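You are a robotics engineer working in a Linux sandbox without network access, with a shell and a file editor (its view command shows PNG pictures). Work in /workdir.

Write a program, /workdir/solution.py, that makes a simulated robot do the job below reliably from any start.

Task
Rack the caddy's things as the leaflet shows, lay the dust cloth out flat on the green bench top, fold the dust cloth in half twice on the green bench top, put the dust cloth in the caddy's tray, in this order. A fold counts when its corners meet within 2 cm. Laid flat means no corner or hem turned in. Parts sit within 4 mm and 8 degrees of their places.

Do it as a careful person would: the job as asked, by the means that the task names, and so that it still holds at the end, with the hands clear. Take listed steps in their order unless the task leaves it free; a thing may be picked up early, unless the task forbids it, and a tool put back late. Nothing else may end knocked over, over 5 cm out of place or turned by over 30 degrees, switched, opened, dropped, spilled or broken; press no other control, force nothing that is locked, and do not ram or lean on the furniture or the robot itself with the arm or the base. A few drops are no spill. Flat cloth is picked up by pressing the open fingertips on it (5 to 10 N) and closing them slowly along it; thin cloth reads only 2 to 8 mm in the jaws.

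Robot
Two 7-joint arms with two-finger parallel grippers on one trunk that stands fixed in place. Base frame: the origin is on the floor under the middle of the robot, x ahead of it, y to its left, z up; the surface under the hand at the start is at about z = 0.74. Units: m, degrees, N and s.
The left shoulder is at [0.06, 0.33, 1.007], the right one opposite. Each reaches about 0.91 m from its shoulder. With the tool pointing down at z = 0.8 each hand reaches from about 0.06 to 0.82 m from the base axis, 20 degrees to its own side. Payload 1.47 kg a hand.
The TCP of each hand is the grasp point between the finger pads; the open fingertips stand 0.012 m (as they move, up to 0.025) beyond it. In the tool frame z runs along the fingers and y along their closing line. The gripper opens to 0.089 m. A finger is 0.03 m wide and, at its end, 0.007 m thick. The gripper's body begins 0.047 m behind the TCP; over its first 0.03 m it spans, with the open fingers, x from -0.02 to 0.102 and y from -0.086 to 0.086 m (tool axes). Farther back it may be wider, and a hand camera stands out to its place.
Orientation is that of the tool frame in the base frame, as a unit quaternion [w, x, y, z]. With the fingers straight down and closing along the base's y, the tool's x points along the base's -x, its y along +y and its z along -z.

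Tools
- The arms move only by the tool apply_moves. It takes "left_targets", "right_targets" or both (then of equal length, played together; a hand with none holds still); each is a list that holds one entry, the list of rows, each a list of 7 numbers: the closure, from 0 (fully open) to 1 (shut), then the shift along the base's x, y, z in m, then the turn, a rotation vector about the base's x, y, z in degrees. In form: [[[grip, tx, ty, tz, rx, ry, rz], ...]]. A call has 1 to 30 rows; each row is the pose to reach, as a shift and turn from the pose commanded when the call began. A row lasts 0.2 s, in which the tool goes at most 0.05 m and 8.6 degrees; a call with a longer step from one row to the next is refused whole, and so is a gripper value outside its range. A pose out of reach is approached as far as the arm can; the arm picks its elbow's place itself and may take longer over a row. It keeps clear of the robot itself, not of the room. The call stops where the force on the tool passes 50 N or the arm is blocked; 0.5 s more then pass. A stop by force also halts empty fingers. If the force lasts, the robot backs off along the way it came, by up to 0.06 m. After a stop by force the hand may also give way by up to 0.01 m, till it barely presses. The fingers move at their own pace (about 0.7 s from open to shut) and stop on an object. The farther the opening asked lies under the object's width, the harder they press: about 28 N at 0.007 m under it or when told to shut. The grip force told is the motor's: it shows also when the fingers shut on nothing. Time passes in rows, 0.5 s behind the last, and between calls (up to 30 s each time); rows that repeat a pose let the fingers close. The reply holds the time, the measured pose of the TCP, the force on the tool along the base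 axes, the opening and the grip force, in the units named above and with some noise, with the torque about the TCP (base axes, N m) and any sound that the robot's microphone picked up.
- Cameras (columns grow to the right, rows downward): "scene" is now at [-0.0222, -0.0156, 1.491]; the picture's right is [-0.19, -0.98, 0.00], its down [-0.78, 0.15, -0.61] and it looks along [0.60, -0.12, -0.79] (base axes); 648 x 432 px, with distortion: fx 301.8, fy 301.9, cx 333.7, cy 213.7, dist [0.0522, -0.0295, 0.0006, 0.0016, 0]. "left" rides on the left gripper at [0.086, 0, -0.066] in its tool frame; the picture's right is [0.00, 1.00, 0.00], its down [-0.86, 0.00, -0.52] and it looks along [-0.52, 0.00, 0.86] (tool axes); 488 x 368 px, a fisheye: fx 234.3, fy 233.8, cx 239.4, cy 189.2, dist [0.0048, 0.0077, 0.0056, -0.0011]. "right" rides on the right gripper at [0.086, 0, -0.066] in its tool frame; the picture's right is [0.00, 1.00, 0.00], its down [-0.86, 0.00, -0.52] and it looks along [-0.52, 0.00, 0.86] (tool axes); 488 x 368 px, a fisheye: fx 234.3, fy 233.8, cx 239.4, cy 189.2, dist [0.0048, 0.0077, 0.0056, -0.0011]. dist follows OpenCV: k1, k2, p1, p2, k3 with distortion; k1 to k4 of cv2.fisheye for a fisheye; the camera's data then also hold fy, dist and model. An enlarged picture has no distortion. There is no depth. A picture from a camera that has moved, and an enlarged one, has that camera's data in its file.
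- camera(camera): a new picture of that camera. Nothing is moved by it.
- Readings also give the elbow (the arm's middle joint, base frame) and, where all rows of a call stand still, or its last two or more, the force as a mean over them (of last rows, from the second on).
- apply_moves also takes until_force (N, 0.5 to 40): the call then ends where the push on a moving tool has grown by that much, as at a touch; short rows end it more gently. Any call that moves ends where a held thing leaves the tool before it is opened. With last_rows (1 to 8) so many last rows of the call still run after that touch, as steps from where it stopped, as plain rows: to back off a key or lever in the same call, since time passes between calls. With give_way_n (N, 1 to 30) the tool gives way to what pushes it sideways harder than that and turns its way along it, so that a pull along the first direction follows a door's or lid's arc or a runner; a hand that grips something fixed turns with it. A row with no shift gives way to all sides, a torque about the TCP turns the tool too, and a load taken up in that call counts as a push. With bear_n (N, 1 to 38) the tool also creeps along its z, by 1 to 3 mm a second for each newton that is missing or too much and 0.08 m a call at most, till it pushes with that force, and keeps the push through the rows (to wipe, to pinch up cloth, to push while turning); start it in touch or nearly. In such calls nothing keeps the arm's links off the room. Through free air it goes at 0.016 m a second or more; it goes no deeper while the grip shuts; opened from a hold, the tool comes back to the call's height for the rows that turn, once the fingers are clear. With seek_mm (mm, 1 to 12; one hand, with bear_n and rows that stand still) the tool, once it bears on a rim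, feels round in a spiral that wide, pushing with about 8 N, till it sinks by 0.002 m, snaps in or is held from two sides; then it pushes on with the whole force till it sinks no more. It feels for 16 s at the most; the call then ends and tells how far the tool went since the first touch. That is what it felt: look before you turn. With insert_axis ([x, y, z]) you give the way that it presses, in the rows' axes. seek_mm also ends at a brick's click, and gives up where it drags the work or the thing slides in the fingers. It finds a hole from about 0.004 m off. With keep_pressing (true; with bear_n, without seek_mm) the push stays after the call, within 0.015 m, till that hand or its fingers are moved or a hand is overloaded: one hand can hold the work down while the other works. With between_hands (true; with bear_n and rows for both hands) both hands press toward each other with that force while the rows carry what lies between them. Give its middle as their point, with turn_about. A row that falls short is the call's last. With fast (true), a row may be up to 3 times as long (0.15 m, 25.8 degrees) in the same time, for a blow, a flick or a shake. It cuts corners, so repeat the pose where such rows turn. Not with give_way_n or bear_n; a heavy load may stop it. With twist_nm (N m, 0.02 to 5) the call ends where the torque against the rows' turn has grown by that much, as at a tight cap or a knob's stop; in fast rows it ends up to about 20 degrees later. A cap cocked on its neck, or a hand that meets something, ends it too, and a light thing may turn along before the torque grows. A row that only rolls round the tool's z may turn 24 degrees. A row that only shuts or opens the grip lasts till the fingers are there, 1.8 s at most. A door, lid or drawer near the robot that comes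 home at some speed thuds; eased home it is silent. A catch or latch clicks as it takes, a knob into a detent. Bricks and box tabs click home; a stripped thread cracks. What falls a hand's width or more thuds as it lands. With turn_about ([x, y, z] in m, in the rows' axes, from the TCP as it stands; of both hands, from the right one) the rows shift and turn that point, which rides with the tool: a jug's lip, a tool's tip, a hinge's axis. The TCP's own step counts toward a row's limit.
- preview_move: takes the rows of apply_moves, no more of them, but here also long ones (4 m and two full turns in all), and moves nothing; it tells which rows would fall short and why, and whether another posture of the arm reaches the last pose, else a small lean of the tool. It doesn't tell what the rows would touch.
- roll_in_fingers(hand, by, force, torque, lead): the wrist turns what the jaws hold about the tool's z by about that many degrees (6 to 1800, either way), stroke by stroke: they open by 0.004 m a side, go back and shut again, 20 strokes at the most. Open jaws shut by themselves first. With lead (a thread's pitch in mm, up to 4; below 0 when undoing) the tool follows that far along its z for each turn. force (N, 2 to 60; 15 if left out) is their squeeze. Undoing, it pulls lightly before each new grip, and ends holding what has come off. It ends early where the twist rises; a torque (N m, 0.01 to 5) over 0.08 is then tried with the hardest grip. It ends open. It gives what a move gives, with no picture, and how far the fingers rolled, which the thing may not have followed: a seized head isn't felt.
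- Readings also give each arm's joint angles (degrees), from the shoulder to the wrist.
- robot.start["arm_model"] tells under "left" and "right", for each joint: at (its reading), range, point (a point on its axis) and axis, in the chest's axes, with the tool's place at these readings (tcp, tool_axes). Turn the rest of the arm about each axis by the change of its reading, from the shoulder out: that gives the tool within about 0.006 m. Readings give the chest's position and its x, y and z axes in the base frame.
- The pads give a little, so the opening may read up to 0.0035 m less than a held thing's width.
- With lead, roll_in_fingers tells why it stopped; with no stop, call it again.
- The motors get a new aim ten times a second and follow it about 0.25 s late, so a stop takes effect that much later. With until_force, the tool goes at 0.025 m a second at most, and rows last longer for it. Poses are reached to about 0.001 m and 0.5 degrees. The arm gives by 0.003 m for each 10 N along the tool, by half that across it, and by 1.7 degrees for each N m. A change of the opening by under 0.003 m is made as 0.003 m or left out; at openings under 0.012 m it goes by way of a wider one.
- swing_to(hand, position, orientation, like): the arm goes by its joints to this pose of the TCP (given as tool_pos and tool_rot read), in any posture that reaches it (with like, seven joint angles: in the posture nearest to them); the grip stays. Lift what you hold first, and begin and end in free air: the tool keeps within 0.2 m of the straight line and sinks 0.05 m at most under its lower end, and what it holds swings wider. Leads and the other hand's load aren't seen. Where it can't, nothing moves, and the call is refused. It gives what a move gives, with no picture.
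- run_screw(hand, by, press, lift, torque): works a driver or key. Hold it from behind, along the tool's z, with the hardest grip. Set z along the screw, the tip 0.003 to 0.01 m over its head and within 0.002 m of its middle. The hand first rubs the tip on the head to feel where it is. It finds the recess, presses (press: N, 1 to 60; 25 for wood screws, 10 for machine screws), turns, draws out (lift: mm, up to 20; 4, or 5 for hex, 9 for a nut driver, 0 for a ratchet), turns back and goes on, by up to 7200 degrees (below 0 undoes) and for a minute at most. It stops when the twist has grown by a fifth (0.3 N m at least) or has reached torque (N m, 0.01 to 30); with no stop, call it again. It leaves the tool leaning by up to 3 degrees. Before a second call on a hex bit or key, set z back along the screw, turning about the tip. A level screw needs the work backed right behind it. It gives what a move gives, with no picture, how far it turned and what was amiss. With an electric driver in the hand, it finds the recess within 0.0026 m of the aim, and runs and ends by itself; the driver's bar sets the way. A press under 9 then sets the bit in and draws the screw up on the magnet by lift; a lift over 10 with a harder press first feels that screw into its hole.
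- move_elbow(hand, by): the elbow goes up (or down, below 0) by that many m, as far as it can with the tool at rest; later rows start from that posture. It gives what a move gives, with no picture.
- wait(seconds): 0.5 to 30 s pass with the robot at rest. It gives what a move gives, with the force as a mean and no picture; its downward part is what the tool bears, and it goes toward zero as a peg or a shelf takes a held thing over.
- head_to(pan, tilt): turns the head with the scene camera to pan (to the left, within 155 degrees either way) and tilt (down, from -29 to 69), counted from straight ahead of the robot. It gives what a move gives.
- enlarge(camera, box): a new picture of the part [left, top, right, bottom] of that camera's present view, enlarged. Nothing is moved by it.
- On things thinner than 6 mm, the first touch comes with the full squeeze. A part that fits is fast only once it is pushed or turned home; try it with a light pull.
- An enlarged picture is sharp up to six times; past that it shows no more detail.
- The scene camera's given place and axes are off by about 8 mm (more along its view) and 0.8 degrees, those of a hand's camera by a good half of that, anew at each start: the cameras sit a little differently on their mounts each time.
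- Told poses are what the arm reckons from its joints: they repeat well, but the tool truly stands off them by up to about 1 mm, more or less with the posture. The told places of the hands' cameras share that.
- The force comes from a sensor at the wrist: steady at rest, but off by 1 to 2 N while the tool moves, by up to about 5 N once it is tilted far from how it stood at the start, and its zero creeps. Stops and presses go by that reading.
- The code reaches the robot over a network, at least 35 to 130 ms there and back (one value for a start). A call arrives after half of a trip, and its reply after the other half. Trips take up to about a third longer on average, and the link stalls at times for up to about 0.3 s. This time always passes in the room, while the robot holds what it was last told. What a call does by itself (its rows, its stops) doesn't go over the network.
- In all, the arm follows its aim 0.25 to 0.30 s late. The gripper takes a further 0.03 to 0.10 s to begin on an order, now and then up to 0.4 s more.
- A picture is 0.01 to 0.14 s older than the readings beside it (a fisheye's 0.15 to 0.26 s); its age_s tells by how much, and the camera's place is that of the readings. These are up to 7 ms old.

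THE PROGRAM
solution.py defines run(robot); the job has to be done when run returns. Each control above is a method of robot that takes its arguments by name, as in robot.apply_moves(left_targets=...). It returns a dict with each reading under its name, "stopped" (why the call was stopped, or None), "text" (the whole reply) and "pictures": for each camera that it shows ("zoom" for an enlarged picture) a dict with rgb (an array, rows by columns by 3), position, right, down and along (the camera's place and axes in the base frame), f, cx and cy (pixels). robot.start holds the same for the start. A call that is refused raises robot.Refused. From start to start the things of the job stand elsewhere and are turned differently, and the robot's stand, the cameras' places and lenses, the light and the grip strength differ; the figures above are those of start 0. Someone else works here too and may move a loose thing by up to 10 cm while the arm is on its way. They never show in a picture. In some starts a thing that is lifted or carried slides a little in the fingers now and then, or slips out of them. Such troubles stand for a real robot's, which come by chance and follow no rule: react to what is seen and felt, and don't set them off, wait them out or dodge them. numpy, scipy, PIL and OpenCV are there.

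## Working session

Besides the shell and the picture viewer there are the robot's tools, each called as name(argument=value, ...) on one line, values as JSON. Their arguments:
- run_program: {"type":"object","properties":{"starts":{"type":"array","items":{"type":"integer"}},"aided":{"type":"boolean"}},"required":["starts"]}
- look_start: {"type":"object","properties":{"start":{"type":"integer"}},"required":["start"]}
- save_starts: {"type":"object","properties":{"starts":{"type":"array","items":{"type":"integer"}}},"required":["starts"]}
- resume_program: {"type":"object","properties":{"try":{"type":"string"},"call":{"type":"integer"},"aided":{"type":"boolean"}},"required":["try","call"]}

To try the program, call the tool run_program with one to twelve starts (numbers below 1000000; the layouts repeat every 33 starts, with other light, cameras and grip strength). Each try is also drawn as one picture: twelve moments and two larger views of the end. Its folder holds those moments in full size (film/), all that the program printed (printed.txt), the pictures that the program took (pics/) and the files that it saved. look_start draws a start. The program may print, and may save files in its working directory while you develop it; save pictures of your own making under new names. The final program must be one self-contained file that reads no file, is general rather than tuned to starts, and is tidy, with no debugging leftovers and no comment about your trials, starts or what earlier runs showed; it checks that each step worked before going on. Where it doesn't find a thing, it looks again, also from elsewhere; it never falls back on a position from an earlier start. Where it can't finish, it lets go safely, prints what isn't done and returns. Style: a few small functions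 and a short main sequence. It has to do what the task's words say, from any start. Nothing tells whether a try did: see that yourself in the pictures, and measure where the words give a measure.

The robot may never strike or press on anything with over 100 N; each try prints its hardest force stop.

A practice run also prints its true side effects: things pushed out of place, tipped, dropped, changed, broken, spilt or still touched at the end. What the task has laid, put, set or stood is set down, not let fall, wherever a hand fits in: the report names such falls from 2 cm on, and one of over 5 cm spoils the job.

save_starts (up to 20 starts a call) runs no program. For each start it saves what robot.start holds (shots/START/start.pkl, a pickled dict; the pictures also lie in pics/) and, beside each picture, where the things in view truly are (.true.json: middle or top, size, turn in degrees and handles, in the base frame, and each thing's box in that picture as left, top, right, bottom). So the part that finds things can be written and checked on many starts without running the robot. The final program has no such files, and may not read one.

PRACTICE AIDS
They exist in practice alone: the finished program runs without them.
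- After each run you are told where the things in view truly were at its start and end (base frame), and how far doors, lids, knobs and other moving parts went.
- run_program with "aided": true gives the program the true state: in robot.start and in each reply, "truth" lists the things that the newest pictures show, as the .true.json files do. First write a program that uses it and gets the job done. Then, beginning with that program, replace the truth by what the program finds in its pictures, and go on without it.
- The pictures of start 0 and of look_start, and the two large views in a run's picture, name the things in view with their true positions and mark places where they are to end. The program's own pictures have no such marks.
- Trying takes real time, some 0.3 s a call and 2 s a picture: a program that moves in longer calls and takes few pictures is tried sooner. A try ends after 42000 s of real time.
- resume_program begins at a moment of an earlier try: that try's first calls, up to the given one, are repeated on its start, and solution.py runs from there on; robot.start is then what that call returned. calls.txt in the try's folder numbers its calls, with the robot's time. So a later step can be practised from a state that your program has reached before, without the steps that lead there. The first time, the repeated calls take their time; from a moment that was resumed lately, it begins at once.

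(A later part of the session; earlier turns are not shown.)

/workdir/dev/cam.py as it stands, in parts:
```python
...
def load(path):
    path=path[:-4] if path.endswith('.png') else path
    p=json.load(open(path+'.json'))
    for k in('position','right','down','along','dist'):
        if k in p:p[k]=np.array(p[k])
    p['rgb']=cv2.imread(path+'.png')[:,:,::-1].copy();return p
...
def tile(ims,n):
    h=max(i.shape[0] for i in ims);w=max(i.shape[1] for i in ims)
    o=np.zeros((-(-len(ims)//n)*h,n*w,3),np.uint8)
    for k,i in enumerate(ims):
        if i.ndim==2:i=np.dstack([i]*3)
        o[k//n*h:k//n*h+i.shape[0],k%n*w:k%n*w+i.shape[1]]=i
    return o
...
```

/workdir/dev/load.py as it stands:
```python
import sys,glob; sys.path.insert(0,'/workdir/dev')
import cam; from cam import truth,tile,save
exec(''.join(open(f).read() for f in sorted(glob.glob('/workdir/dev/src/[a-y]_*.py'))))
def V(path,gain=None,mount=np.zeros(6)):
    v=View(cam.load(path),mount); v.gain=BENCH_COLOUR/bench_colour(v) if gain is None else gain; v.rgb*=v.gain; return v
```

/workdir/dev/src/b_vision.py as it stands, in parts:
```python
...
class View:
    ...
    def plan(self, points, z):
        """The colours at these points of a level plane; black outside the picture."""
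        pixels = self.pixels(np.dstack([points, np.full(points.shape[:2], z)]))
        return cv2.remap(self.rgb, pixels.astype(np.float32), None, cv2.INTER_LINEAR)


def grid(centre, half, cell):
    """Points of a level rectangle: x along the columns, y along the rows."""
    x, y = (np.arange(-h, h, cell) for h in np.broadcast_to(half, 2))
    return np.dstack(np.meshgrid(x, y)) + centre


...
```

View /tmp/a.png

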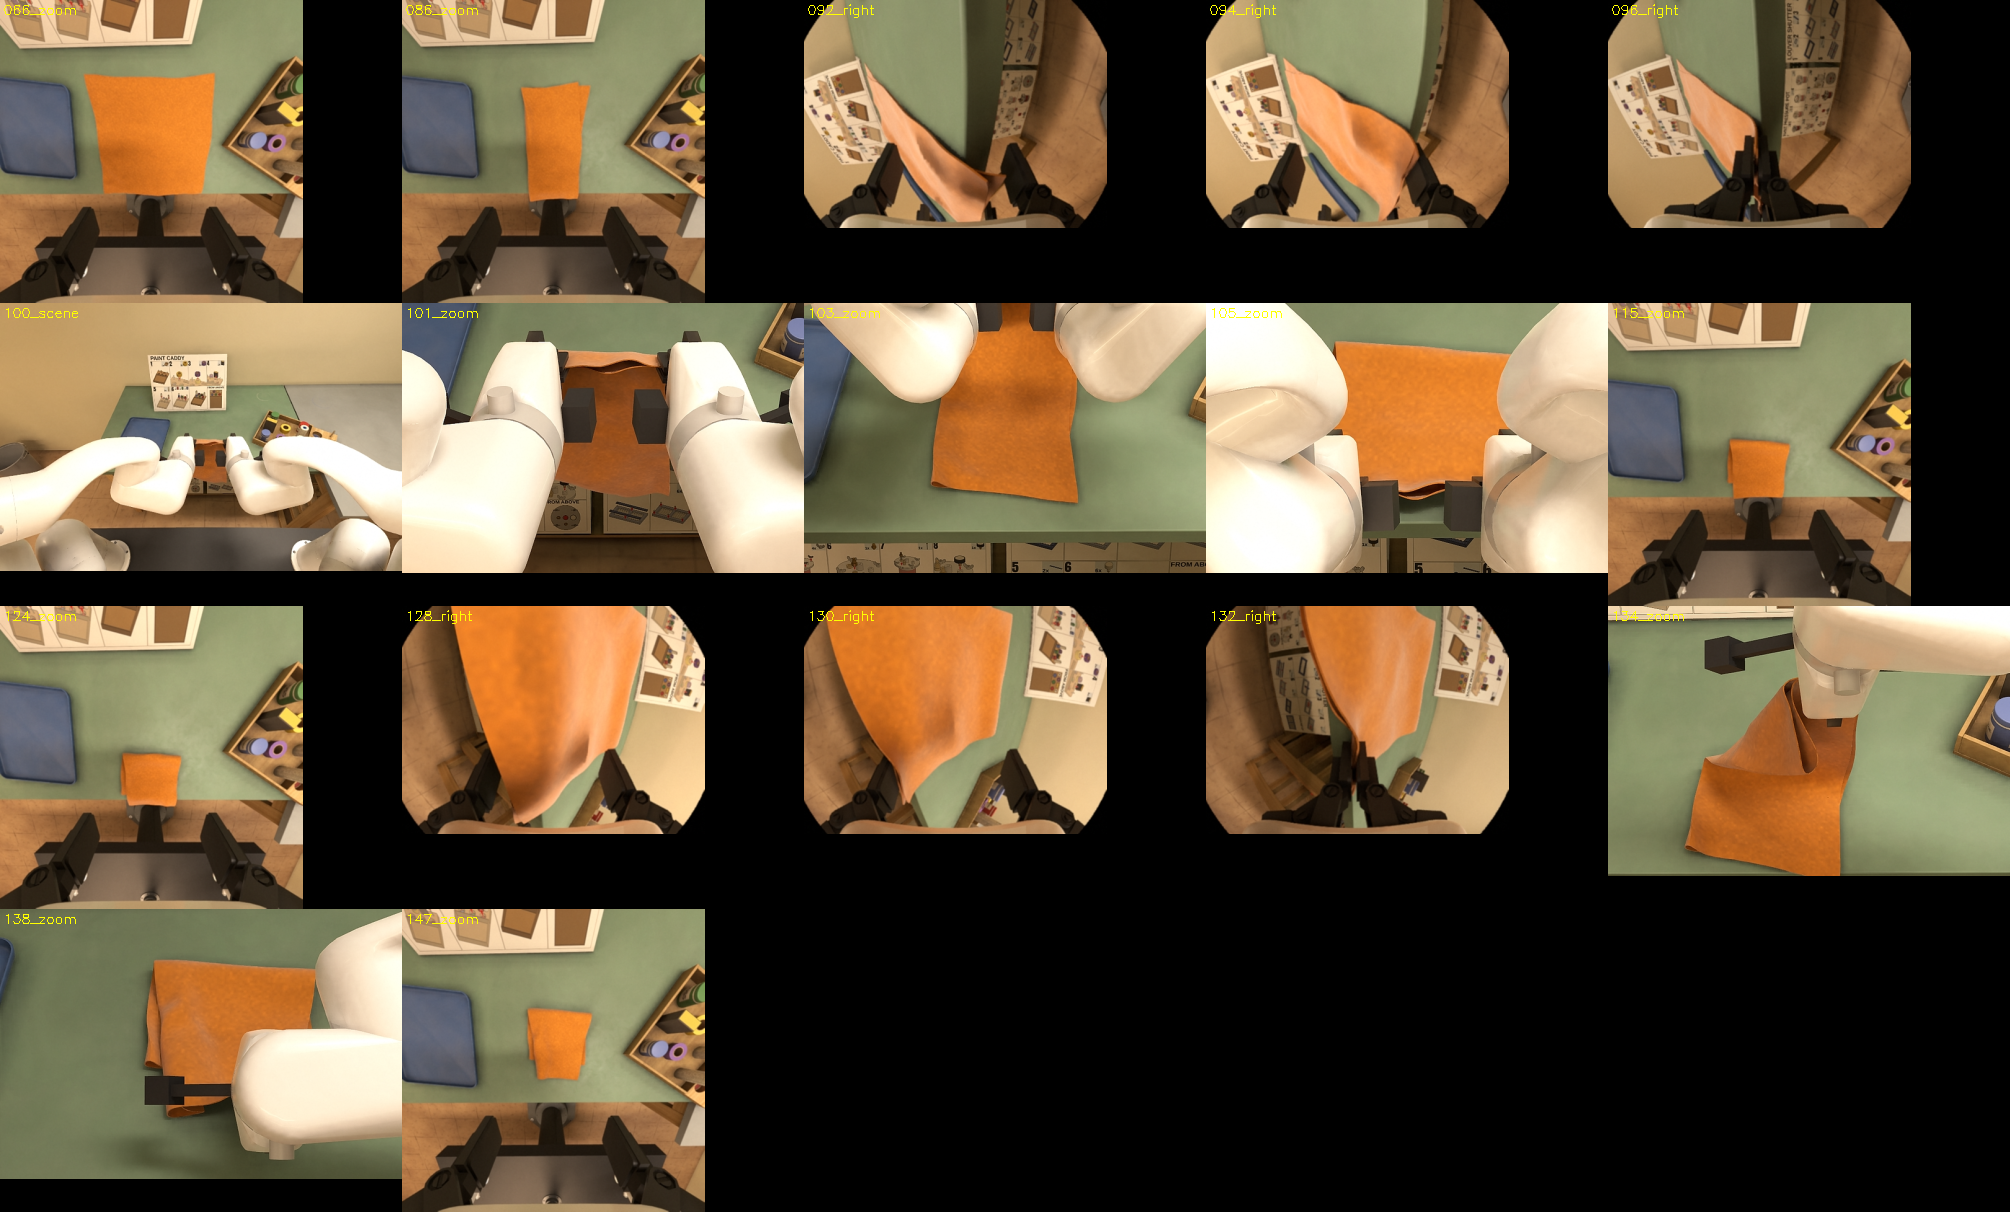

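```bash
cd /workdir; cat dev/rl.py; sed -n 1,200p dev/src/a_base.py
```

```text
from load import *
import re,json
np.set_printoptions(suppress=True,precision=4,linewidth=200)
SCORES=[]; note=lambda *a:None
def runviews(d,cam='right'):
    log=open(d+'/log.txt').read(); m=re.search(r'mount \[(.*?)\]',log); mount=np.array(m[1].split(),float)/1000
    P=sorted(glob.glob(d+f'/pics/*_{cam}.png'))[1:]; g=V(P[0]).gain
    return [V(p,g,mount) for p in P],P,log
"""Racks the paint caddy's things, then spreads, folds and stows the dust cloth.

Lengths are in metres and angles in degrees, in the base frame unless said otherwise.
"""
import re
from dataclasses import dataclass
from typing import NamedTuple

import cv2
import numpy as np
from scipy.ndimage import map_coordinates
from scipy.spatial.transform import Rotation

BENCH_Z = 0.74
OPEN = 0.089
TIP = 0.0245  # from the TCP to the ends of the shut fingers
CAMERA_OFFSET = 0.086  # from the fingers to the hand's camera
SIDE = {"left": 1, "right": -1}
SHOULDER = {"left": np.array([0.06, 0.33, 1.007]), "right": np.array([0.06, -0.33, 1.007])}


class Failed(Exception):
    """A step did not work."""


# ------------------------------------------------------------------ geometry

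def unit(angle):
    return np.array([np.cos(np.radians(angle)), np.sin(np.radians(angle))])


def heading(vector):
    return np.degrees(np.arctan2(vector[1], vector[0]))


def wrap(angle, about=0.0, period=360.0):
    return (angle - about + period / 2) % period - period / 2 + about


def distance(a, b):
    return np.linalg.norm(np.subtract(a, b), axis=-1)


def turned(points, angle):
    return np.asarray(points) @ np.array([unit(angle), unit(angle + 90)])


def placed(points, frame):
    """Points given in a frame (x, y, yaw), in the base frame."""
    return turned(points, frame[2]) + frame[:2]


class Pose(NamedTuple):
    """A hand: its fingertips, the side its camera is on, the way its fingers lean, its opening."""
    x: float
    y: float
    z: float
    yaw: float
    lean_x: float = 0.0
    lean_y: float = 0.0
    width: float = OPEN

    @property
    def xy(self):
        return np.array(self[:2])

    @property
    def rotation(self):
        lean = Rotation.from_rotvec([self.lean_y, -self.lean_x, 0], degrees=True)
        return lean * Rotation.from_euler("xz", [180, self.yaw], degrees=True)

    @property
    def tcp(self):
        return self[:3] - self.rotation.apply([0, 0, TIP])

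    def but(self, **changes):
        return self._replace(**changes)

    def moved(self, xy=(0, 0), up=0.0):
        return self.but(x=self.x + xy[0], y=self.y + xy[1], z=self.z + up)

    def leaning(self, lean):
        return self.but(lean_x=self.lean_x + lean[0], lean_y=self.lean_y + lean[1])


def bearing(hand, xy):
    return heading(xy - SHOULDER[hand][:2])


def reaches(hand, pose):
    """Whether the arm can stretch or fold to this pose without winding up its wrist."""
    axis = pose.rotation.apply([0, 0, 1])
    wrist = pose.tcp - 0.247 * axis - SHOULDER[hand]
    stretch = np.hypot(wrist @ axis, np.linalg.norm(np.cross(wrist, axis)) - 0.076)
    return 0.18 < stretch < 0.635 and abs(wrap(pose.yaw - bearing(hand, pose.xy))) < 168


def in_reach(hand, pose, way=None, headroom=0.0):
    """The pose, leaning outward or inward (or along way) no more than reaching it takes."""
    way = unit(bearing(hand, pose.xy)) if way is None else way
    leans = (pose.leaning(angle * way) for angle in sorted(range(-30, 60, 2), key=abs))
    return next((p for p in leans if reaches(hand, p.moved(up=headroom))), pose.leaning(45 * way))


# -------------------------------------------------------------------- robot

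class Rig:
    """The robot, moved by absolute poses, with what is known about its cameras."""

    def __init__(self, robot):
        self.robot = robot
        self.readings = dict(robot.start)
        self.widths = dict.fromkeys(SIDE, OPEN)
        self.mounts = {camera: np.zeros(6) for camera in ("scene", *SIDE)}
        self.gains = {}

    def call(self, tool, **arguments):
        try:
            reply = getattr(self.robot, tool)(**arguments)
        except self.robot.Refused as refusal:
            raise Failed(f"{tool} was refused: {refusal}") from None
        self.readings.update(reply)
        return reply

    def pose(self, hand):
        rotation = Rotation.from_quat(np.roll(self.readings[hand + "_tool_rot"], -1))
        fingers = rotation.apply([0, 0, 1])
        tip = self.readings[hand + "_tool_pos"] + TIP * fingers
        lean = unit(heading(fingers)) * np.degrees(np.arctan2(np.hypot(*fingers[:2]), -fingers[2]))
        upright = Rotation.from_rotvec([-lean[1], lean[0], 0], degrees=True) * rotation
        yaw = wrap(heading(upright.apply([1, 0, 0])), bearing(hand, tip[:2]))
        return Pose(*tip, yaw, *lean, self.widths[hand])

    def gap(self, hand):
        return self.readings[hand + "_gripper_width"]

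    def holds(self, hand, width):
        """Whether the jaws press on something about this wide."""
        return self.readings[hand + "_grip_force"] > 1.5 and -0.009 < self.gap(hand) - width < 0.003

    def push(self, hand):
        return self.readings[hand + "_contact_force"][2]

    def move(self, paths, step=0.044, turn=8.0, rest=0, resumes=12, **options):
        """Leads each hand through its pose or list of poses. Tells whether until_force ended it."""
        keys = np.stack([np.vstack([self.pose(hand), path]) for hand, path in paths.items()], axis=1)
        for k, hand in enumerate(paths):
            keys[:, k, 3] = [wrap(key[3], bearing(hand, key[:2])) for key in keys[:, k]]
        rows = []
        for a, b in zip(keys, keys[1:]):
            count = max(1, distance(a[:, :3], b[:, :3]).max() / step, distance(a[:, 3:6], b[:, 3:6]).max() / turn)
            rows += list(np.linspace(a, b, int(np.ceil(count)) + 1)[1:])
        rows += [keys[-1]] * rest
        origin = keys[0]
        while rows:
            count = next((n for n, row in enumerate(rows) if n == 30 or abs(row - origin)[:, 3].max() > 160), len(rows))
            stop = self._play(list(paths), origin, rows[:count], options) or ""
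            if "left the tool" in stop and resumes:  # callers check their grip once the move is over
                left = np.array(rows[int(re.search(r"row (\d+)", stop)[1]) - 1:])
                return self.move(dict(zip(paths, left.swapaxes(0, 1))), step, turn, 0, resumes - 1, **options)
            if "as much as was asked" in stop:
                return True
            if stop:
                raise Failed(stop)
            origin, rows = rows[count - 1], rows[count:]
        return False

    def _play(self, hands, origin, rows, options):
        targets = {}
        for k, hand in enumerate(hands):
            start, poses = Pose(*origin[k]), [Pose(*row[k]) for row in rows]
            targets[hand + "_targets"] = [np.array([
                [np.clip(1 - p.width / OPEN, 0, 1), *(p.tcp - start.tcp),
                 *(p.rotation * start.rotation.inv()).as_rotvec(degrees=True)] for p in poses]).tolist()]
            self.widths[hand] = poses[-1].width
        return self.call("apply_moves", **targets, **options)["stopped"]

    def grip(self, hand, width):
        self.move({hand: self.pose(hand).but(width=width)})

    def let_go(self, hand, width, height):
        self.grip(hand, width)
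        pose = self.pose(hand)
        self.move({hand: [pose.moved(up=0.03), in_reach(hand, pose.but(z=max(height, pose.z + 0.04)))]})

    def swing(self, hand, pose, like=None):
        way = bearing(hand, pose.xy)
        like = like or [-SIDE[hand] * way, 10, 0, 100, 0, 70, SIDE[hand] * wrap(pose.yaw - way)]
        self.call("swing_to", hand=hand, position=pose.tcp.tolist(), like=[float(a) for a in like],
                  orientation=np.roll(pose.rotation.as_quat(), 1).tolist())

    def park(self, hand):
        self.swing(hand, Pose(0.22, 0.68 * SIDE[hand], 1.06, 65 * SIDE[hand]))

    def view(self, camera, box=None):
        if box is None:
            picture = self.call("camera", camera=camera)["pictures"][camera]
        else:
            picture = self.call("enlarge", camera=camera, box=box)["pictures"]["zoom"]
        view = View(picture, self.mounts[camera])
```

```bash
cd /workdir; cat dev/src/b_vision.py | head -120
```

```text
# ------------------------------------------------------------------- vision

BENCH_COLOUR = np.array([105, 120, 85], np.float32)  # all pictures are balanced to this


class View:
    """A picture and its camera. mount is the camera's shift and turn from its told place."""

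    def __init__(self, picture, mount):
        self.picture, self.mount = picture, mount
        self.rgb = picture["rgb"].astype(np.float32) + 1
        self.axes = np.array([picture["right"], picture["down"], picture["along"]])
        self.position = np.array(picture["position"])

    def pixels(self, points, mount=None):
        mount = self.mount if mount is None else mount
        local = ((points - self.position) @ self.axes.T - mount[:3]) @ Rotation.from_rotvec(mount[3:]).as_matrix()
        flat = local[..., :2] / np.maximum(local[..., 2:], 1e-3)
        radius = np.linalg.norm(flat, axis=-1, keepdims=True) + 1e-9
        model, k = self.picture.get("model"), self.picture.get("dist")
        if model == "fisheye":
            angle = np.arctan(radius)
            flat = flat * angle / radius * np.polyval([*k[::-1], 1], angle ** 2)
        elif model == "radial":
            square, skew = np.minimum(radius ** 2, 2.5), np.array([k[3], k[2]])
            flat = flat * (np.polyval([k[4], k[1], k[0], 1], square) + 2 * (flat @ skew)[..., None]) + square * skew
        focus = [self.picture["f"], self.picture.get("fy", self.picture["f"])]
        return flat * focus + [self.picture["cx"], self.picture["cy"]]

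    def plan(self, points, z):
        """The colours at these points of a level plane; black outside the picture."""
        pixels = self.pixels(np.dstack([points, np.full(points.shape[:2], z)]))
        return cv2.remap(self.rgb, pixels.astype(np.float32), None, cv2.INTER_LINEAR)


def grid(centre, half, cell):
    """Points of a level rectangle: x along the columns, y along the rows."""
    x, y = (np.arange(-h, h, cell) for h in np.broadcast_to(half, 2))
    return np.dstack(np.meshgrid(x, y)) + centre


def chroma(rgb):
    rgb = np.log(np.maximum(rgb, 1.0))
    return rgb[..., ::2] - rgb[..., 1:2]


def likeness(rgb, colour, spread):
    return np.exp(-0.5 * (distance(chroma(rgb), chroma(np.array(colour, float))) / spread) ** 2)


def bench_colour(view):
    """The commonest of the greener colours on the plane of the bench."""
    rgb = view.plan(grid((0.7, 0), (0.3, 0.55), 0.008), BENCH_Z).reshape(-1, 3)
    rgb = rgb[rgb.min(axis=1) > 20]
    greenness = -chroma(rgb).max(axis=1)
    return np.median(rgb[greenness > np.percentile(greenness, 98) - 0.09], axis=0)


def side_edges(corners, z, count):
    """Edge samples (x, y, z, inward x, inward y) along a face that lies left of these corners."""
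    samples = []
    for a, b in zip(corners, corners[1:]):
        inward = unit(heading(np.subtract(b, a)) + 90)
        samples += [(*point, z, *inward) for point in np.linspace(a, b, count + 2)[1:-1]]
    return np.array(samples)


def box_edges(centre, half, z, count, hole=False):
    corners = centre + np.multiply(half, [(-1, -1), (1, -1), (1, 1), (-1, 1), (-1, -1)])
    return side_edges(corners[::-1] if hole else corners, z, count)


def round_edges(centre, radius, z, count, hole=False):
    outward = unit(np.arange(count) * 360 / count).T
    return np.c_[centre + radius * outward, np.full(count, z), outward if hole else -outward]


def edges_at(edges, frame):
    return np.c_[placed(edges[:, :2], frame), edges[:, 2], turned(edges[:, 3:], frame[2])]


def match_edges(shade, points, edges, yaws):
    """For each point of a plan: how well a bright face with these edges fits there, and at what yaw."""
    cell = points[0, 1, 0] - points[0, 0, 0]
    slope = np.dstack(np.gradient(cv2.GaussianBlur(shade.astype(np.float32), (0, 0), 1.0))[::-1])
    slope /= np.linalg.norm(slope, axis=2, keepdims=True) + 4
    half = int(distance(edges[:, :2], 0).max() / cell) + 2
    scores = []
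    for yaw in yaws:
        samples = edges_at(edges, (0, 0, yaw))
        kernel = np.zeros((2 * half + 1, 2 * half + 1, 2), np.float32)
        np.add.at(kernel, tuple(np.round(samples[:, 1::-1].T / cell).astype(int) + half), samples[:, 3:])
        scores.append(sum(cv2.filter2D(slope[..., i], -1, kernel[..., i], borderType=cv2.BORDER_CONSTANT)
                          for i in range(2)) / len(edges))
    return np.max(scores, axis=0), np.array(yaws)[np.argmax(scores, axis=0)]


def trace_edges(view, shade, edges, mount, span):
    """Seeks the edges within span pixels: which are found, where, their normals, how many are in view."""
    points, inward = edges[:, :3], np.c_[edges[:, 3:], np.zeros(len(edges))]
    pixels = view.pixels(points, mount)
    along = view.pixels(points + 1e-3 * np.cross(inward, [0, 0, 1]), mount) - pixels
    along /= np.linalg.norm(along, axis=1, keepdims=True) + 1e-9
    across = along[:, ::-1] * [1, -1]
    offsets = np.arange(-span, span + 0.1, 0.5)
    lines = [pixels[:, None] + offsets[:, None] * across[:, None] + s * along[:, None] for s in (-1.5, 0, 1.5)]
    values = map_coordinates(shade, np.array(lines).T[::-1], order=1, cval=-1e4).mean(axis=2).T
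    slope = np.gradient(values, 0.5, axis=1)
    peak = slope.argmax(axis=1).clip(1, len(offsets) - 2)
    before, top, after = (slope[np.arange(len(peak)), peak + d] for d in (-1, 0, 1))
    side_hidden = ((view.position - points) * inward).sum(axis=1) > -0.015
    in_view = side_hidden & (values.min(axis=1) > -300)
    found = in_view & (top > 4) & (top >= before) & (top >= after)
    offset = offsets[peak] + 0.25 * (before - after) / np.minimum(before - 2 * top + after, -1e-6)
    return found, (pixels + offset[:, None] * across)[found], across[found], in_view.sum()


def fit_edges(views, shading, edges, frame, spans, mount_play=1e-6):
```

```bash
cd /workdir
sed -n 1,60p dev/load.py; cat > dev/t1.py <<'E'
from rl import *
import sys
ims=[]
for s,k in ((1,'066'),(104,None),(138,None),(185,None),(168,None),(80,None)):
    d=f'/workdir/runs/019_start{s}'; log=open(d+'/log.txt').read()
    mount=np.array(re.search(r'mount \[(.*?)\]',log)[1].split(),float)/1000
    x0=float(re.search(r'true (0\.\d+)',log)[1])
    g=V(sorted(glob.glob(d+'/pics/*_right.png'))[1]).gain
    Z=sorted(glob.glob(d+'/pics/*_zoom.png'))
    Z=[z for z in Z if abs(json.load(open(z[:-4]+'.json'))['position'][2]-1.13)<0.05 and json.load(open(z[:-4]+'.json'))['position'][1]<0.1][1:]
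    T=[np.array(eval(m))/1000+[x0,0,.74] for m in re.findall(r'\n   true (\[\[.*?\]\])',log)]
    for i in (1,2):
        if i>=len(Z): continue
        v=V(Z[i],g,mount); c=np.array([x0+.16,T[1][:,1].mean()]); P=grid(c,.2,.001); im=v.plan(P,.742).clip(0,255).astype(np.uint8)[...,::-1].copy()
        for C in T[i]: cv2.circle(im,tuple(((C[:2]-P[0,0])*1000).round().astype(int).tolist()),3,(255,0,0),1)
        ims.append(im.transpose(1,0,2)[::-1,::-1].copy())
from cam import tile
cv2.imwrite('/tmp/a.png',tile(ims,4))
E
dev/py t1.py
```

```text
import sys,glob; sys.path.insert(0,'/workdir/dev')
import cam; from cam import truth,tile,save
exec(''.join(open(f).read() for f in sorted(glob.glob('/workdir/dev/src/[a-y]_*.py'))))
def V(path,gain=None,mount=np.zeros(6)):
    v=View(cam.load(path),mount); v.gain=BENCH_COLOUR/bench_colour(v) if gain is None else gain; v.rgb*=v.gain; return v
```

View /tmp/a.png

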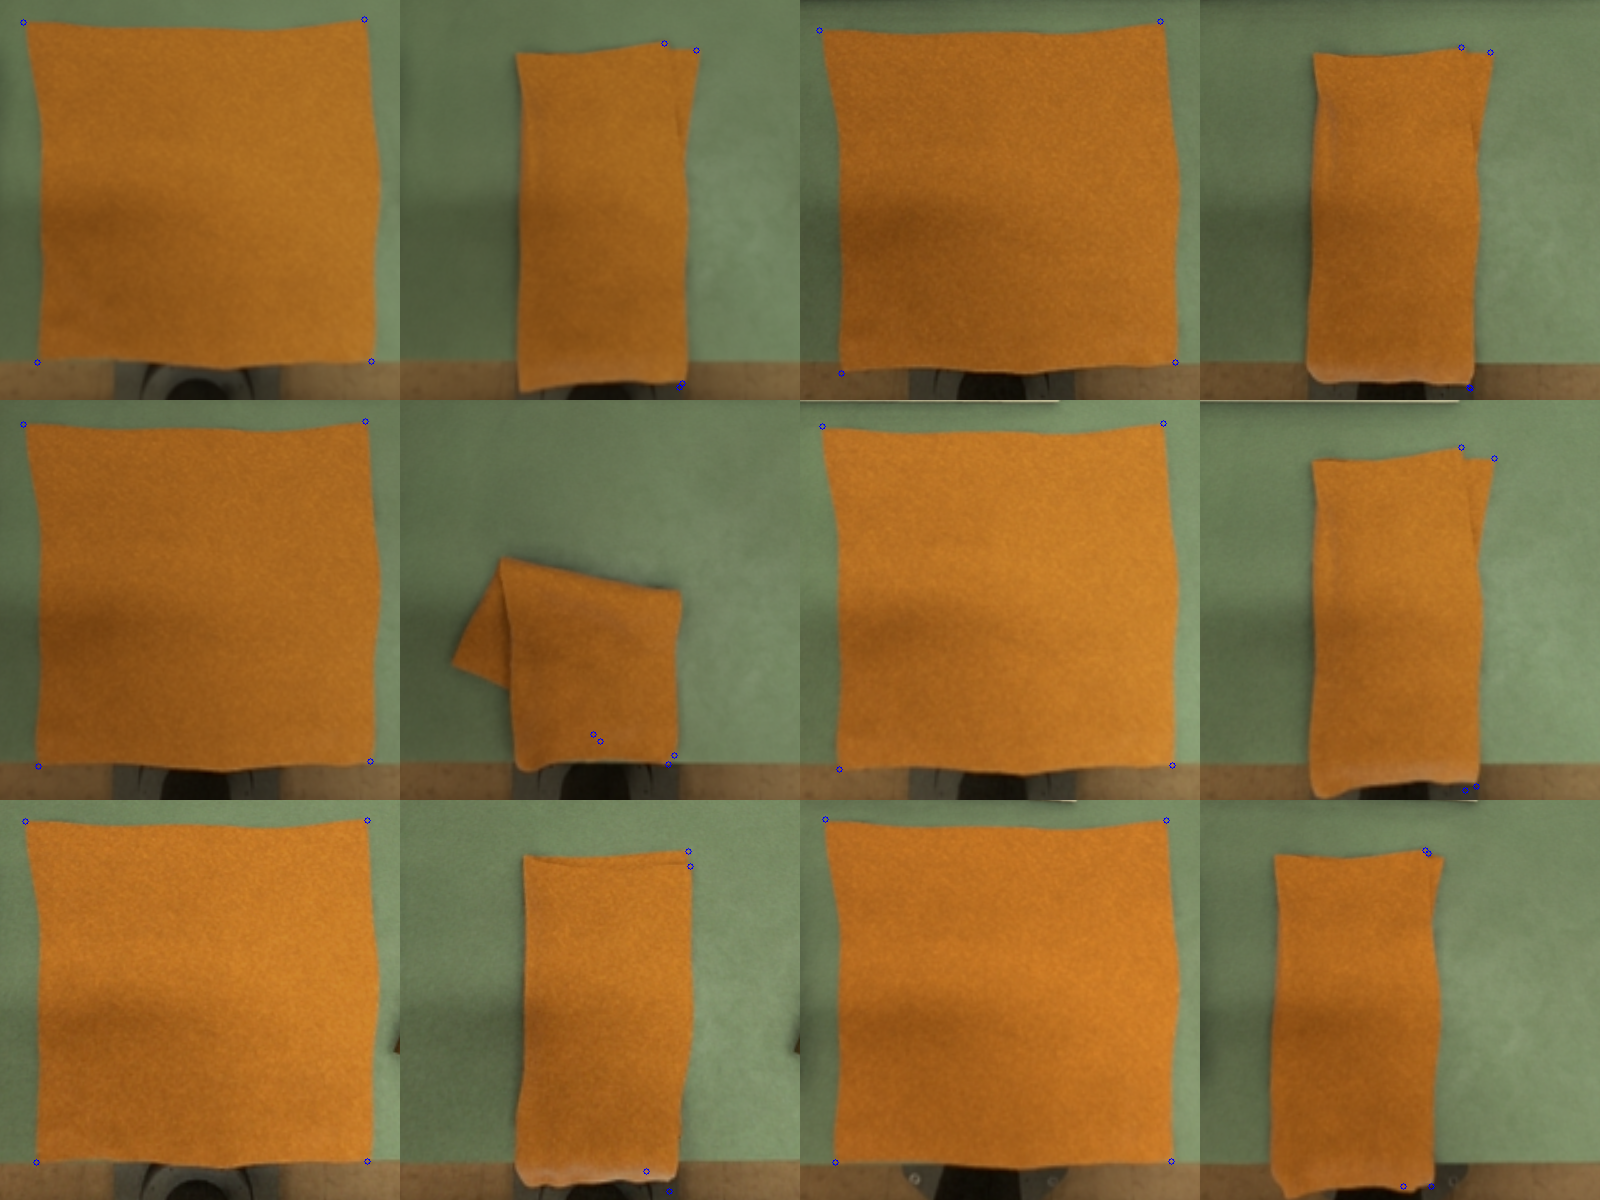

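```bash
cd /workdir; grep -n "def fold1" -A22 dev/cl4.py dev/cl3.py | cut -c1-260 | head -40; for d in runs/01[2345]_start*; do echo -n "$(basename $d): "; grep -iE "^ *(fold1|F1|folded1|strip)" $d/log.txt $d/printed.txt -h 2>/dev/null| head -1 | cut -c1-200; echo; done | grep -v '^$' | head -40
```

```text
dev/cl4.py:48:def fold1(g,C,c,hem,w=0.05,stroke=0.03):
dev/cl4.py-49-    Q=order(C);m=dict(left=(Q[0]+Q[3])/2,right=(Q[1]+Q[2])/2);a=U(m['left']-m['right']);d=np.array([a[1],-a[0]]); mid=(m['left']+m['right'])/2
dev/cl4.py-50-    def make(h,t): return tip_pose(h,m[h]-SIDE[h]*a*(0.025+0.01*t)+d*0.002,0.742,heading(a),w+0.01*t,yaw=wrap(heading(a*SIDE[h]),90*SIDE[h]))
dev/cl4.py-51-    goto(g,**{h:make(h,0) for h in SIDE});grab(g,make);lay(g,SIDE,d,0.17-w/2,np.array([hem+0.17-w/2,mid[1]]),stroke,drag=0.03)
dev/cl4.py-52-    C=look(g,c,'fold1'); s=C[np.argsort(C[:,1])]; print('RESULT fold1',spreadof(s[:2]),spreadof(s[2:])); return C
dev/cl4.py-53-def classic(g,c,w=0.06,pin=0.035,force=7,n=8,release='open',low=0.012):
dev/cl4.py-54-    m,a,e,la,ln=sides(outline(g,0.746),unit(90)); print('strip',m.round(3),round(heading(a),1),round(la,3),round(ln,3))
dev/cl4.py-55-    r=la/2-pin; lean=least_lean(e,(m+a*la/2,0.80),(m,0.88),(m-a*la/2,0.82)); ps=pair(m-a*(r+w/2),e,0.743,w,lean); enter(g,ps)
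dev/cl4.py-56-    squeeze2(g,ps,force,n,a); K=lambda s,z,w=0: pair(m+a*s,e,0.74+z,w,lean)
dev/cl4.py-57-    def go(pts,**k): g.move(**{h:[K(*p)[h] for p in pts] for h in SIDE},**k)
dev/cl4.py-58-    go([(-r+0.03,0.05),(-0.02,r-0.025),(0.02,r-0.025),(r-0.03,0.045),(r-0.003,low)],step=0.02); g.cloth('down')
dev/cl4.py-59-    if release=='open': go([(r,low,0.03),(r+0.005,low+0.01,0.06),(r+0.005,0.09,0.06)],step=0.012,gstep=0.015)
dev/cl4.py-60-    if release=='wide': go([(r+0.012,low,0.03),(r+0.035,low,0.08),(r+0.035,0.09,0.08)],step=0.012,gstep=0.015)
dev/cl4.py-61-    if release=='stroke': go([(r,low,0.03),(r,low+0.006,0.03),(r+0.06,low+0.006,0.03),(r+0.06,0.09,0.03)],step=0.012,gstep=0.015)
dev/cl4.py-62-    if release=='up': go([(r,low,0.014),(r,low,0.014),(r+0.01,0.05,0.014),(r+0.01,0.09,0.03)],step=0.012)
dev/cl4.py-63-    return report(g,c,'fold2')
dev/cl4.py:64:def fold1(g,C,c,hem,w=0.05,stroke=0.03,way=1):
dev/cl4.py-65-    Q=order(C);m=dict(left=(Q[0]+Q[3])/2,right=(Q[1]+Q[2])/2);a=U(m['left']-m['right']);d=np.array([a[1],-a[0]])*way; mid=(m['left']+m['right'])/2
dev/cl4.py-66-    def make(h,t): return tip_pose(h,m[h]-SIDE[h]*a*(0.025+0.01*t)-d*0.002,0.742,heading(a),w+0.01*t,yaw=wrap(heading(a*SIDE[h]),90*SIDE[h]))
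dev/cl4.py-67-    goto(g,**{h:make(h,0) for h in SIDE});grab(g,make);lay(g,SIDE,d,0.17-w/2,np.array([hem+(0.17-w/2 if way==1 else w/2),mid[1]]),stroke,drag=0.03)
dev/cl4.py-68-    C=look(g,c,'fold1'); s=C[np.argsort(C[:,1])]; print('RESULT fold1',spreadof(s[:2]),spreadof(s[2:])); return C
dev/cl4.py-69-def solo(xy,z,ridge,w,lean): 
dev/cl4.py-70-    way=unit(wrap(ridge,heading(np.array(xy)-SHOULDER['right']),180)); return at_tip(pose((0,0),0,heading(way),lean*way,w),[*xy,z+0.015*np.sin(np.radians(lean))])
dev/cl4.py-71-def solo_lean(ridge,*pts):
dev/cl4.py-72-    l=next(l for l in range(0,60,2) if all(slack('right',solo(xy,z,ridge,0,l))>0 for xy,z in pts)); print('lean',l); return l
dev/cl4.py-73-def classic1(g,c,q,pin=0.035,w=0.06,low=0.010,over=-0.006):
dev/cl4.py-74-    m,a,e,la,ln=sides(outline(g,0.746),unit(90)); print('strip',m.round(3),round(heading(a),1),round(la,3),round(ln,3))
dev/cl4.py-75-    m=m+e*(q-ln/2); r=la/2-pin; lean=solo_lean(heading(e),(m+a*(r+0.03),0.78),(m,0.87)); K=lambda s,z,w=0: solo(m+a*s,0.74+z,heading(e),w,lean)
dev/cl4.py-76-    p=tip_pose('right',m-a*(r+w/2),0.743,heading(e),w); goto(g,right=p); print('GRIP classic',squeeze(g,p,7,8,a))
dev/cl4.py-77-    g.move(right=[P(g.at('right'),dz=0.015),K(-r+0.03,0.05),K(-0.02,r-0.025)],step=0.02); g.zoom([*m,0.79],0.13)
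dev/cl4.py-78-    g.move(right=[K(0.02,r-0.025),K(r-0.03,0.045),K(r+over,low)],step=0.02); g.cloth('down'); g.zoom([*(m+a*0.1),0.75],0.10)
dev/cl4.py-79-    g.move(right=[K(r+over,low,0.03),K(r+0.06,low,0.03),leaned('right',K(r+0.06,0.08,0.03))],step=0.012,gstep=0.015)
dev/cl4.py-80-    return report(g,c,'fold2')
dev/cl4.py-81-def by_hem(g,c,q,side,pin=0.04,w=0.065,low=0.010,stroke=0.05,drag=0.04):
dev/cl4.py-82-    m,a,e,la,ln=sides(outline(g,0.75),unit(90)); print('packet',m.round(3),round(heading(a),1),round(la,3),round(ln,3))
dev/cl4.py-83-    d,n,L,W=(a,e,la,ln) if side=='open' else (-e,-a,ln,la)
dev/cl4.py-84-    at=m+d*(L/2-pin)+n*(q-W/2); hang=L-pin; end=at+(np.array([0,c[1]-m[1]]) if side=='open' else 0); s0=end-d*(hang+drag)
dev/cl4.py-85-    p=tip_pose('right',at+d*w/2,0.745,heading(n),w); goto(g,right=p); print('GRIP',side,q,squeeze(g,p,7,8,-d)); yaw=p[3]
dev/cl4.py-86-    K=lambda xy,z,w=0: reach('right',[*xy,0.74+z],yaw,w=w); top=np.hypot(hang,W-q)*0.5+hang*0.5
--
012_start10: fold1 cloth [[0.482, 0.121, 0.741], [0.476, 0.115, 0.742], [0.479, -0.224, 0.741], [0.487, -0.218, 0.741]] 0.758 0.51 {}
012_start14: fold1 cloth [[0.33, 0.127, 0.741], [0.324, 0.119, 0.742], [0.329, -0.218, 0.742], [0.335, -0.211, 0.741]] 0.758 0.51 {}
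012_start19: fold1 cloth [[0.527, 0.16, 0.741], [0.523, 0.154, 0.741], [0.522, -0.184, 0.743], [0.525, -0.177, 0.741]] 0.757 0.53 {}
012_start21: fold1 cloth [[0.53, 0.172, 0.741], [0.526, 0.166, 0.742], [0.523, -0.174, 0.743], [0.527, -0.167, 0.741]] 0.757 0.52 {}
012_start28: fold1 cloth [[0.482, 0.188, 0.741], [0.471, 0.167, 0.741], [0.493, -0.171, 0.741], [0.482, -0.151, 0.741]] 0.768 0.52 {}
012_start6: fold1 cloth [[0.429, 0.192, 0.741], [0.423, 0.182, 0.742], [0.428, -0.156, 0.743], [0.432, -0.147, 0.741]] 0.758 0.53 {}
013_start21: strip [ 0.612 -0.001] 89.6 0.335 0.167
014_start10: fold1 cloth [[0.451, 0.123, 0.741], [0.443, 0.114, 0.741], [0.439, -0.223, 0.743], [0.447, -0.217, 0.741]] 0.759 0.52 {}
014_start14: fold1 cloth [[0.355, 0.124, 0.741], [0.351, 0.116, 0.742], [0.358, -0.222, 0.742], [0.364, -0.214, 0.741]] 0.757 0.53 {}
014_start19: fold1 cloth [[0.504, 0.145, 0.741], [0.496, 0.139, 0.742], [0.487, -0.198, 0.743], [0.492, -0.191, 0.741]] 0.758 0.52 {}
014_start21: fold1 cloth [[0.496, 0.132, 0.741], [0.49, 0.126, 0.742], [0.494, -0.213, 0.743], [0.502, -0.205, 0.741]] 0.758 0.52 {}
014_start28: fold1 cloth [[0.453, 0.178, 0.741], [0.443, 0.156, 0.742], [0.459, -0.179, 0.741], [0.456, -0.155, 0.744]] 0.767 0.51 {}
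014_start6: fold1 cloth [[0.403, 0.198, 0.741], [0.396, 0.191, 0.742], [0.388, -0.147, 0.743], [0.394, -0.141, 0.741]] 0.758 0.52 {}
015_start1: fold1 cloth [[0.447, 0.166, 0.741], [0.44, 0.159, 0.741], [0.441, -0.178, 0.741], [0.45, -0.172, 0.741]] 0.758 0.53 {}
015_start10: fold1 cloth [[0.458, 0.117, 0.741], [0.447, 0.097, 0.741], [0.458, -0.235, 0.745], [0.471, -0.165, 0.741]] 0.767 0.51 {}
015_start12: fold1 cloth [[0.575, 0.073, 0.745], [0.557, 0.055, 0.745], [0.612, -0.262, 0.741], [0.618, -0.247, 0.743]] 0.776 0.47 {}
015_start14: fold1 cloth [[0.539, 0.12, 0.741], [0.529, 0.104, 0.741], [0.525, -0.229, 0.741], [0.537, -0.216, 0.747]] 0.758 0.51 {}
015_start15: fold1 cloth [[0.677, 0.086, 0.743], [0.669, 0.078, 0.741], [0.665, -0.259, 0.741], [0.67, -0.252, 0.743]] 0.763 0.51 {}
015_start19: fold1 cloth [[0.497, 0.148, 0.741], [0.493, 0.145, 0.742], [0.49, -0.192, 0.743], [0.494, -0.188, 0.741]] 0.757 0.52 {}
015_start20: fold1 cloth [[0.405, 0.201, 0.741], [0.398, 0.191, 0.741], [0.383, -0.147, 0.741], [0.39, -0.138, 0.741]] 0.759 0.52 {}
015_start21: fold1 cloth [[0.494, 0.145, 0.741], [0.489, 0.136, 0.742], [0.495, -0.201, 0.742], [0.502, -0.193, 0.741]] 0.758 0.51 {}
015_start24: fold1 cloth [[0.488, 0.09, 0.741], [0.482, 0.072, 0.742], [0.516, -0.265, 0.741], [0.505, -0.247, 0.741]] 0.768 0.52 {}
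015_start28: fold1 cloth [[0.455, 0.198, 0.741], [0.446, 0.188, 0.741], [0.434, -0.15, 0.743], [0.441, -0.14, 0.741]] 0.758 0.52 {}
015_start5: fold1 cloth [[0.391, -0.138, 0.744], [0.411, 0.198, 0.741], [0.424, 0.216, 0.741], [0.385, -0.116, 0.741]] 0.76 0.52 {}
015_start6: fold1 cloth [[0.394, 0.151, 0.741], [0.391, 0.149, 0.742], [0.444, -0.185, 0.741], [0.483, -0.177, 0.741]] 0.765 0.53 {}
```

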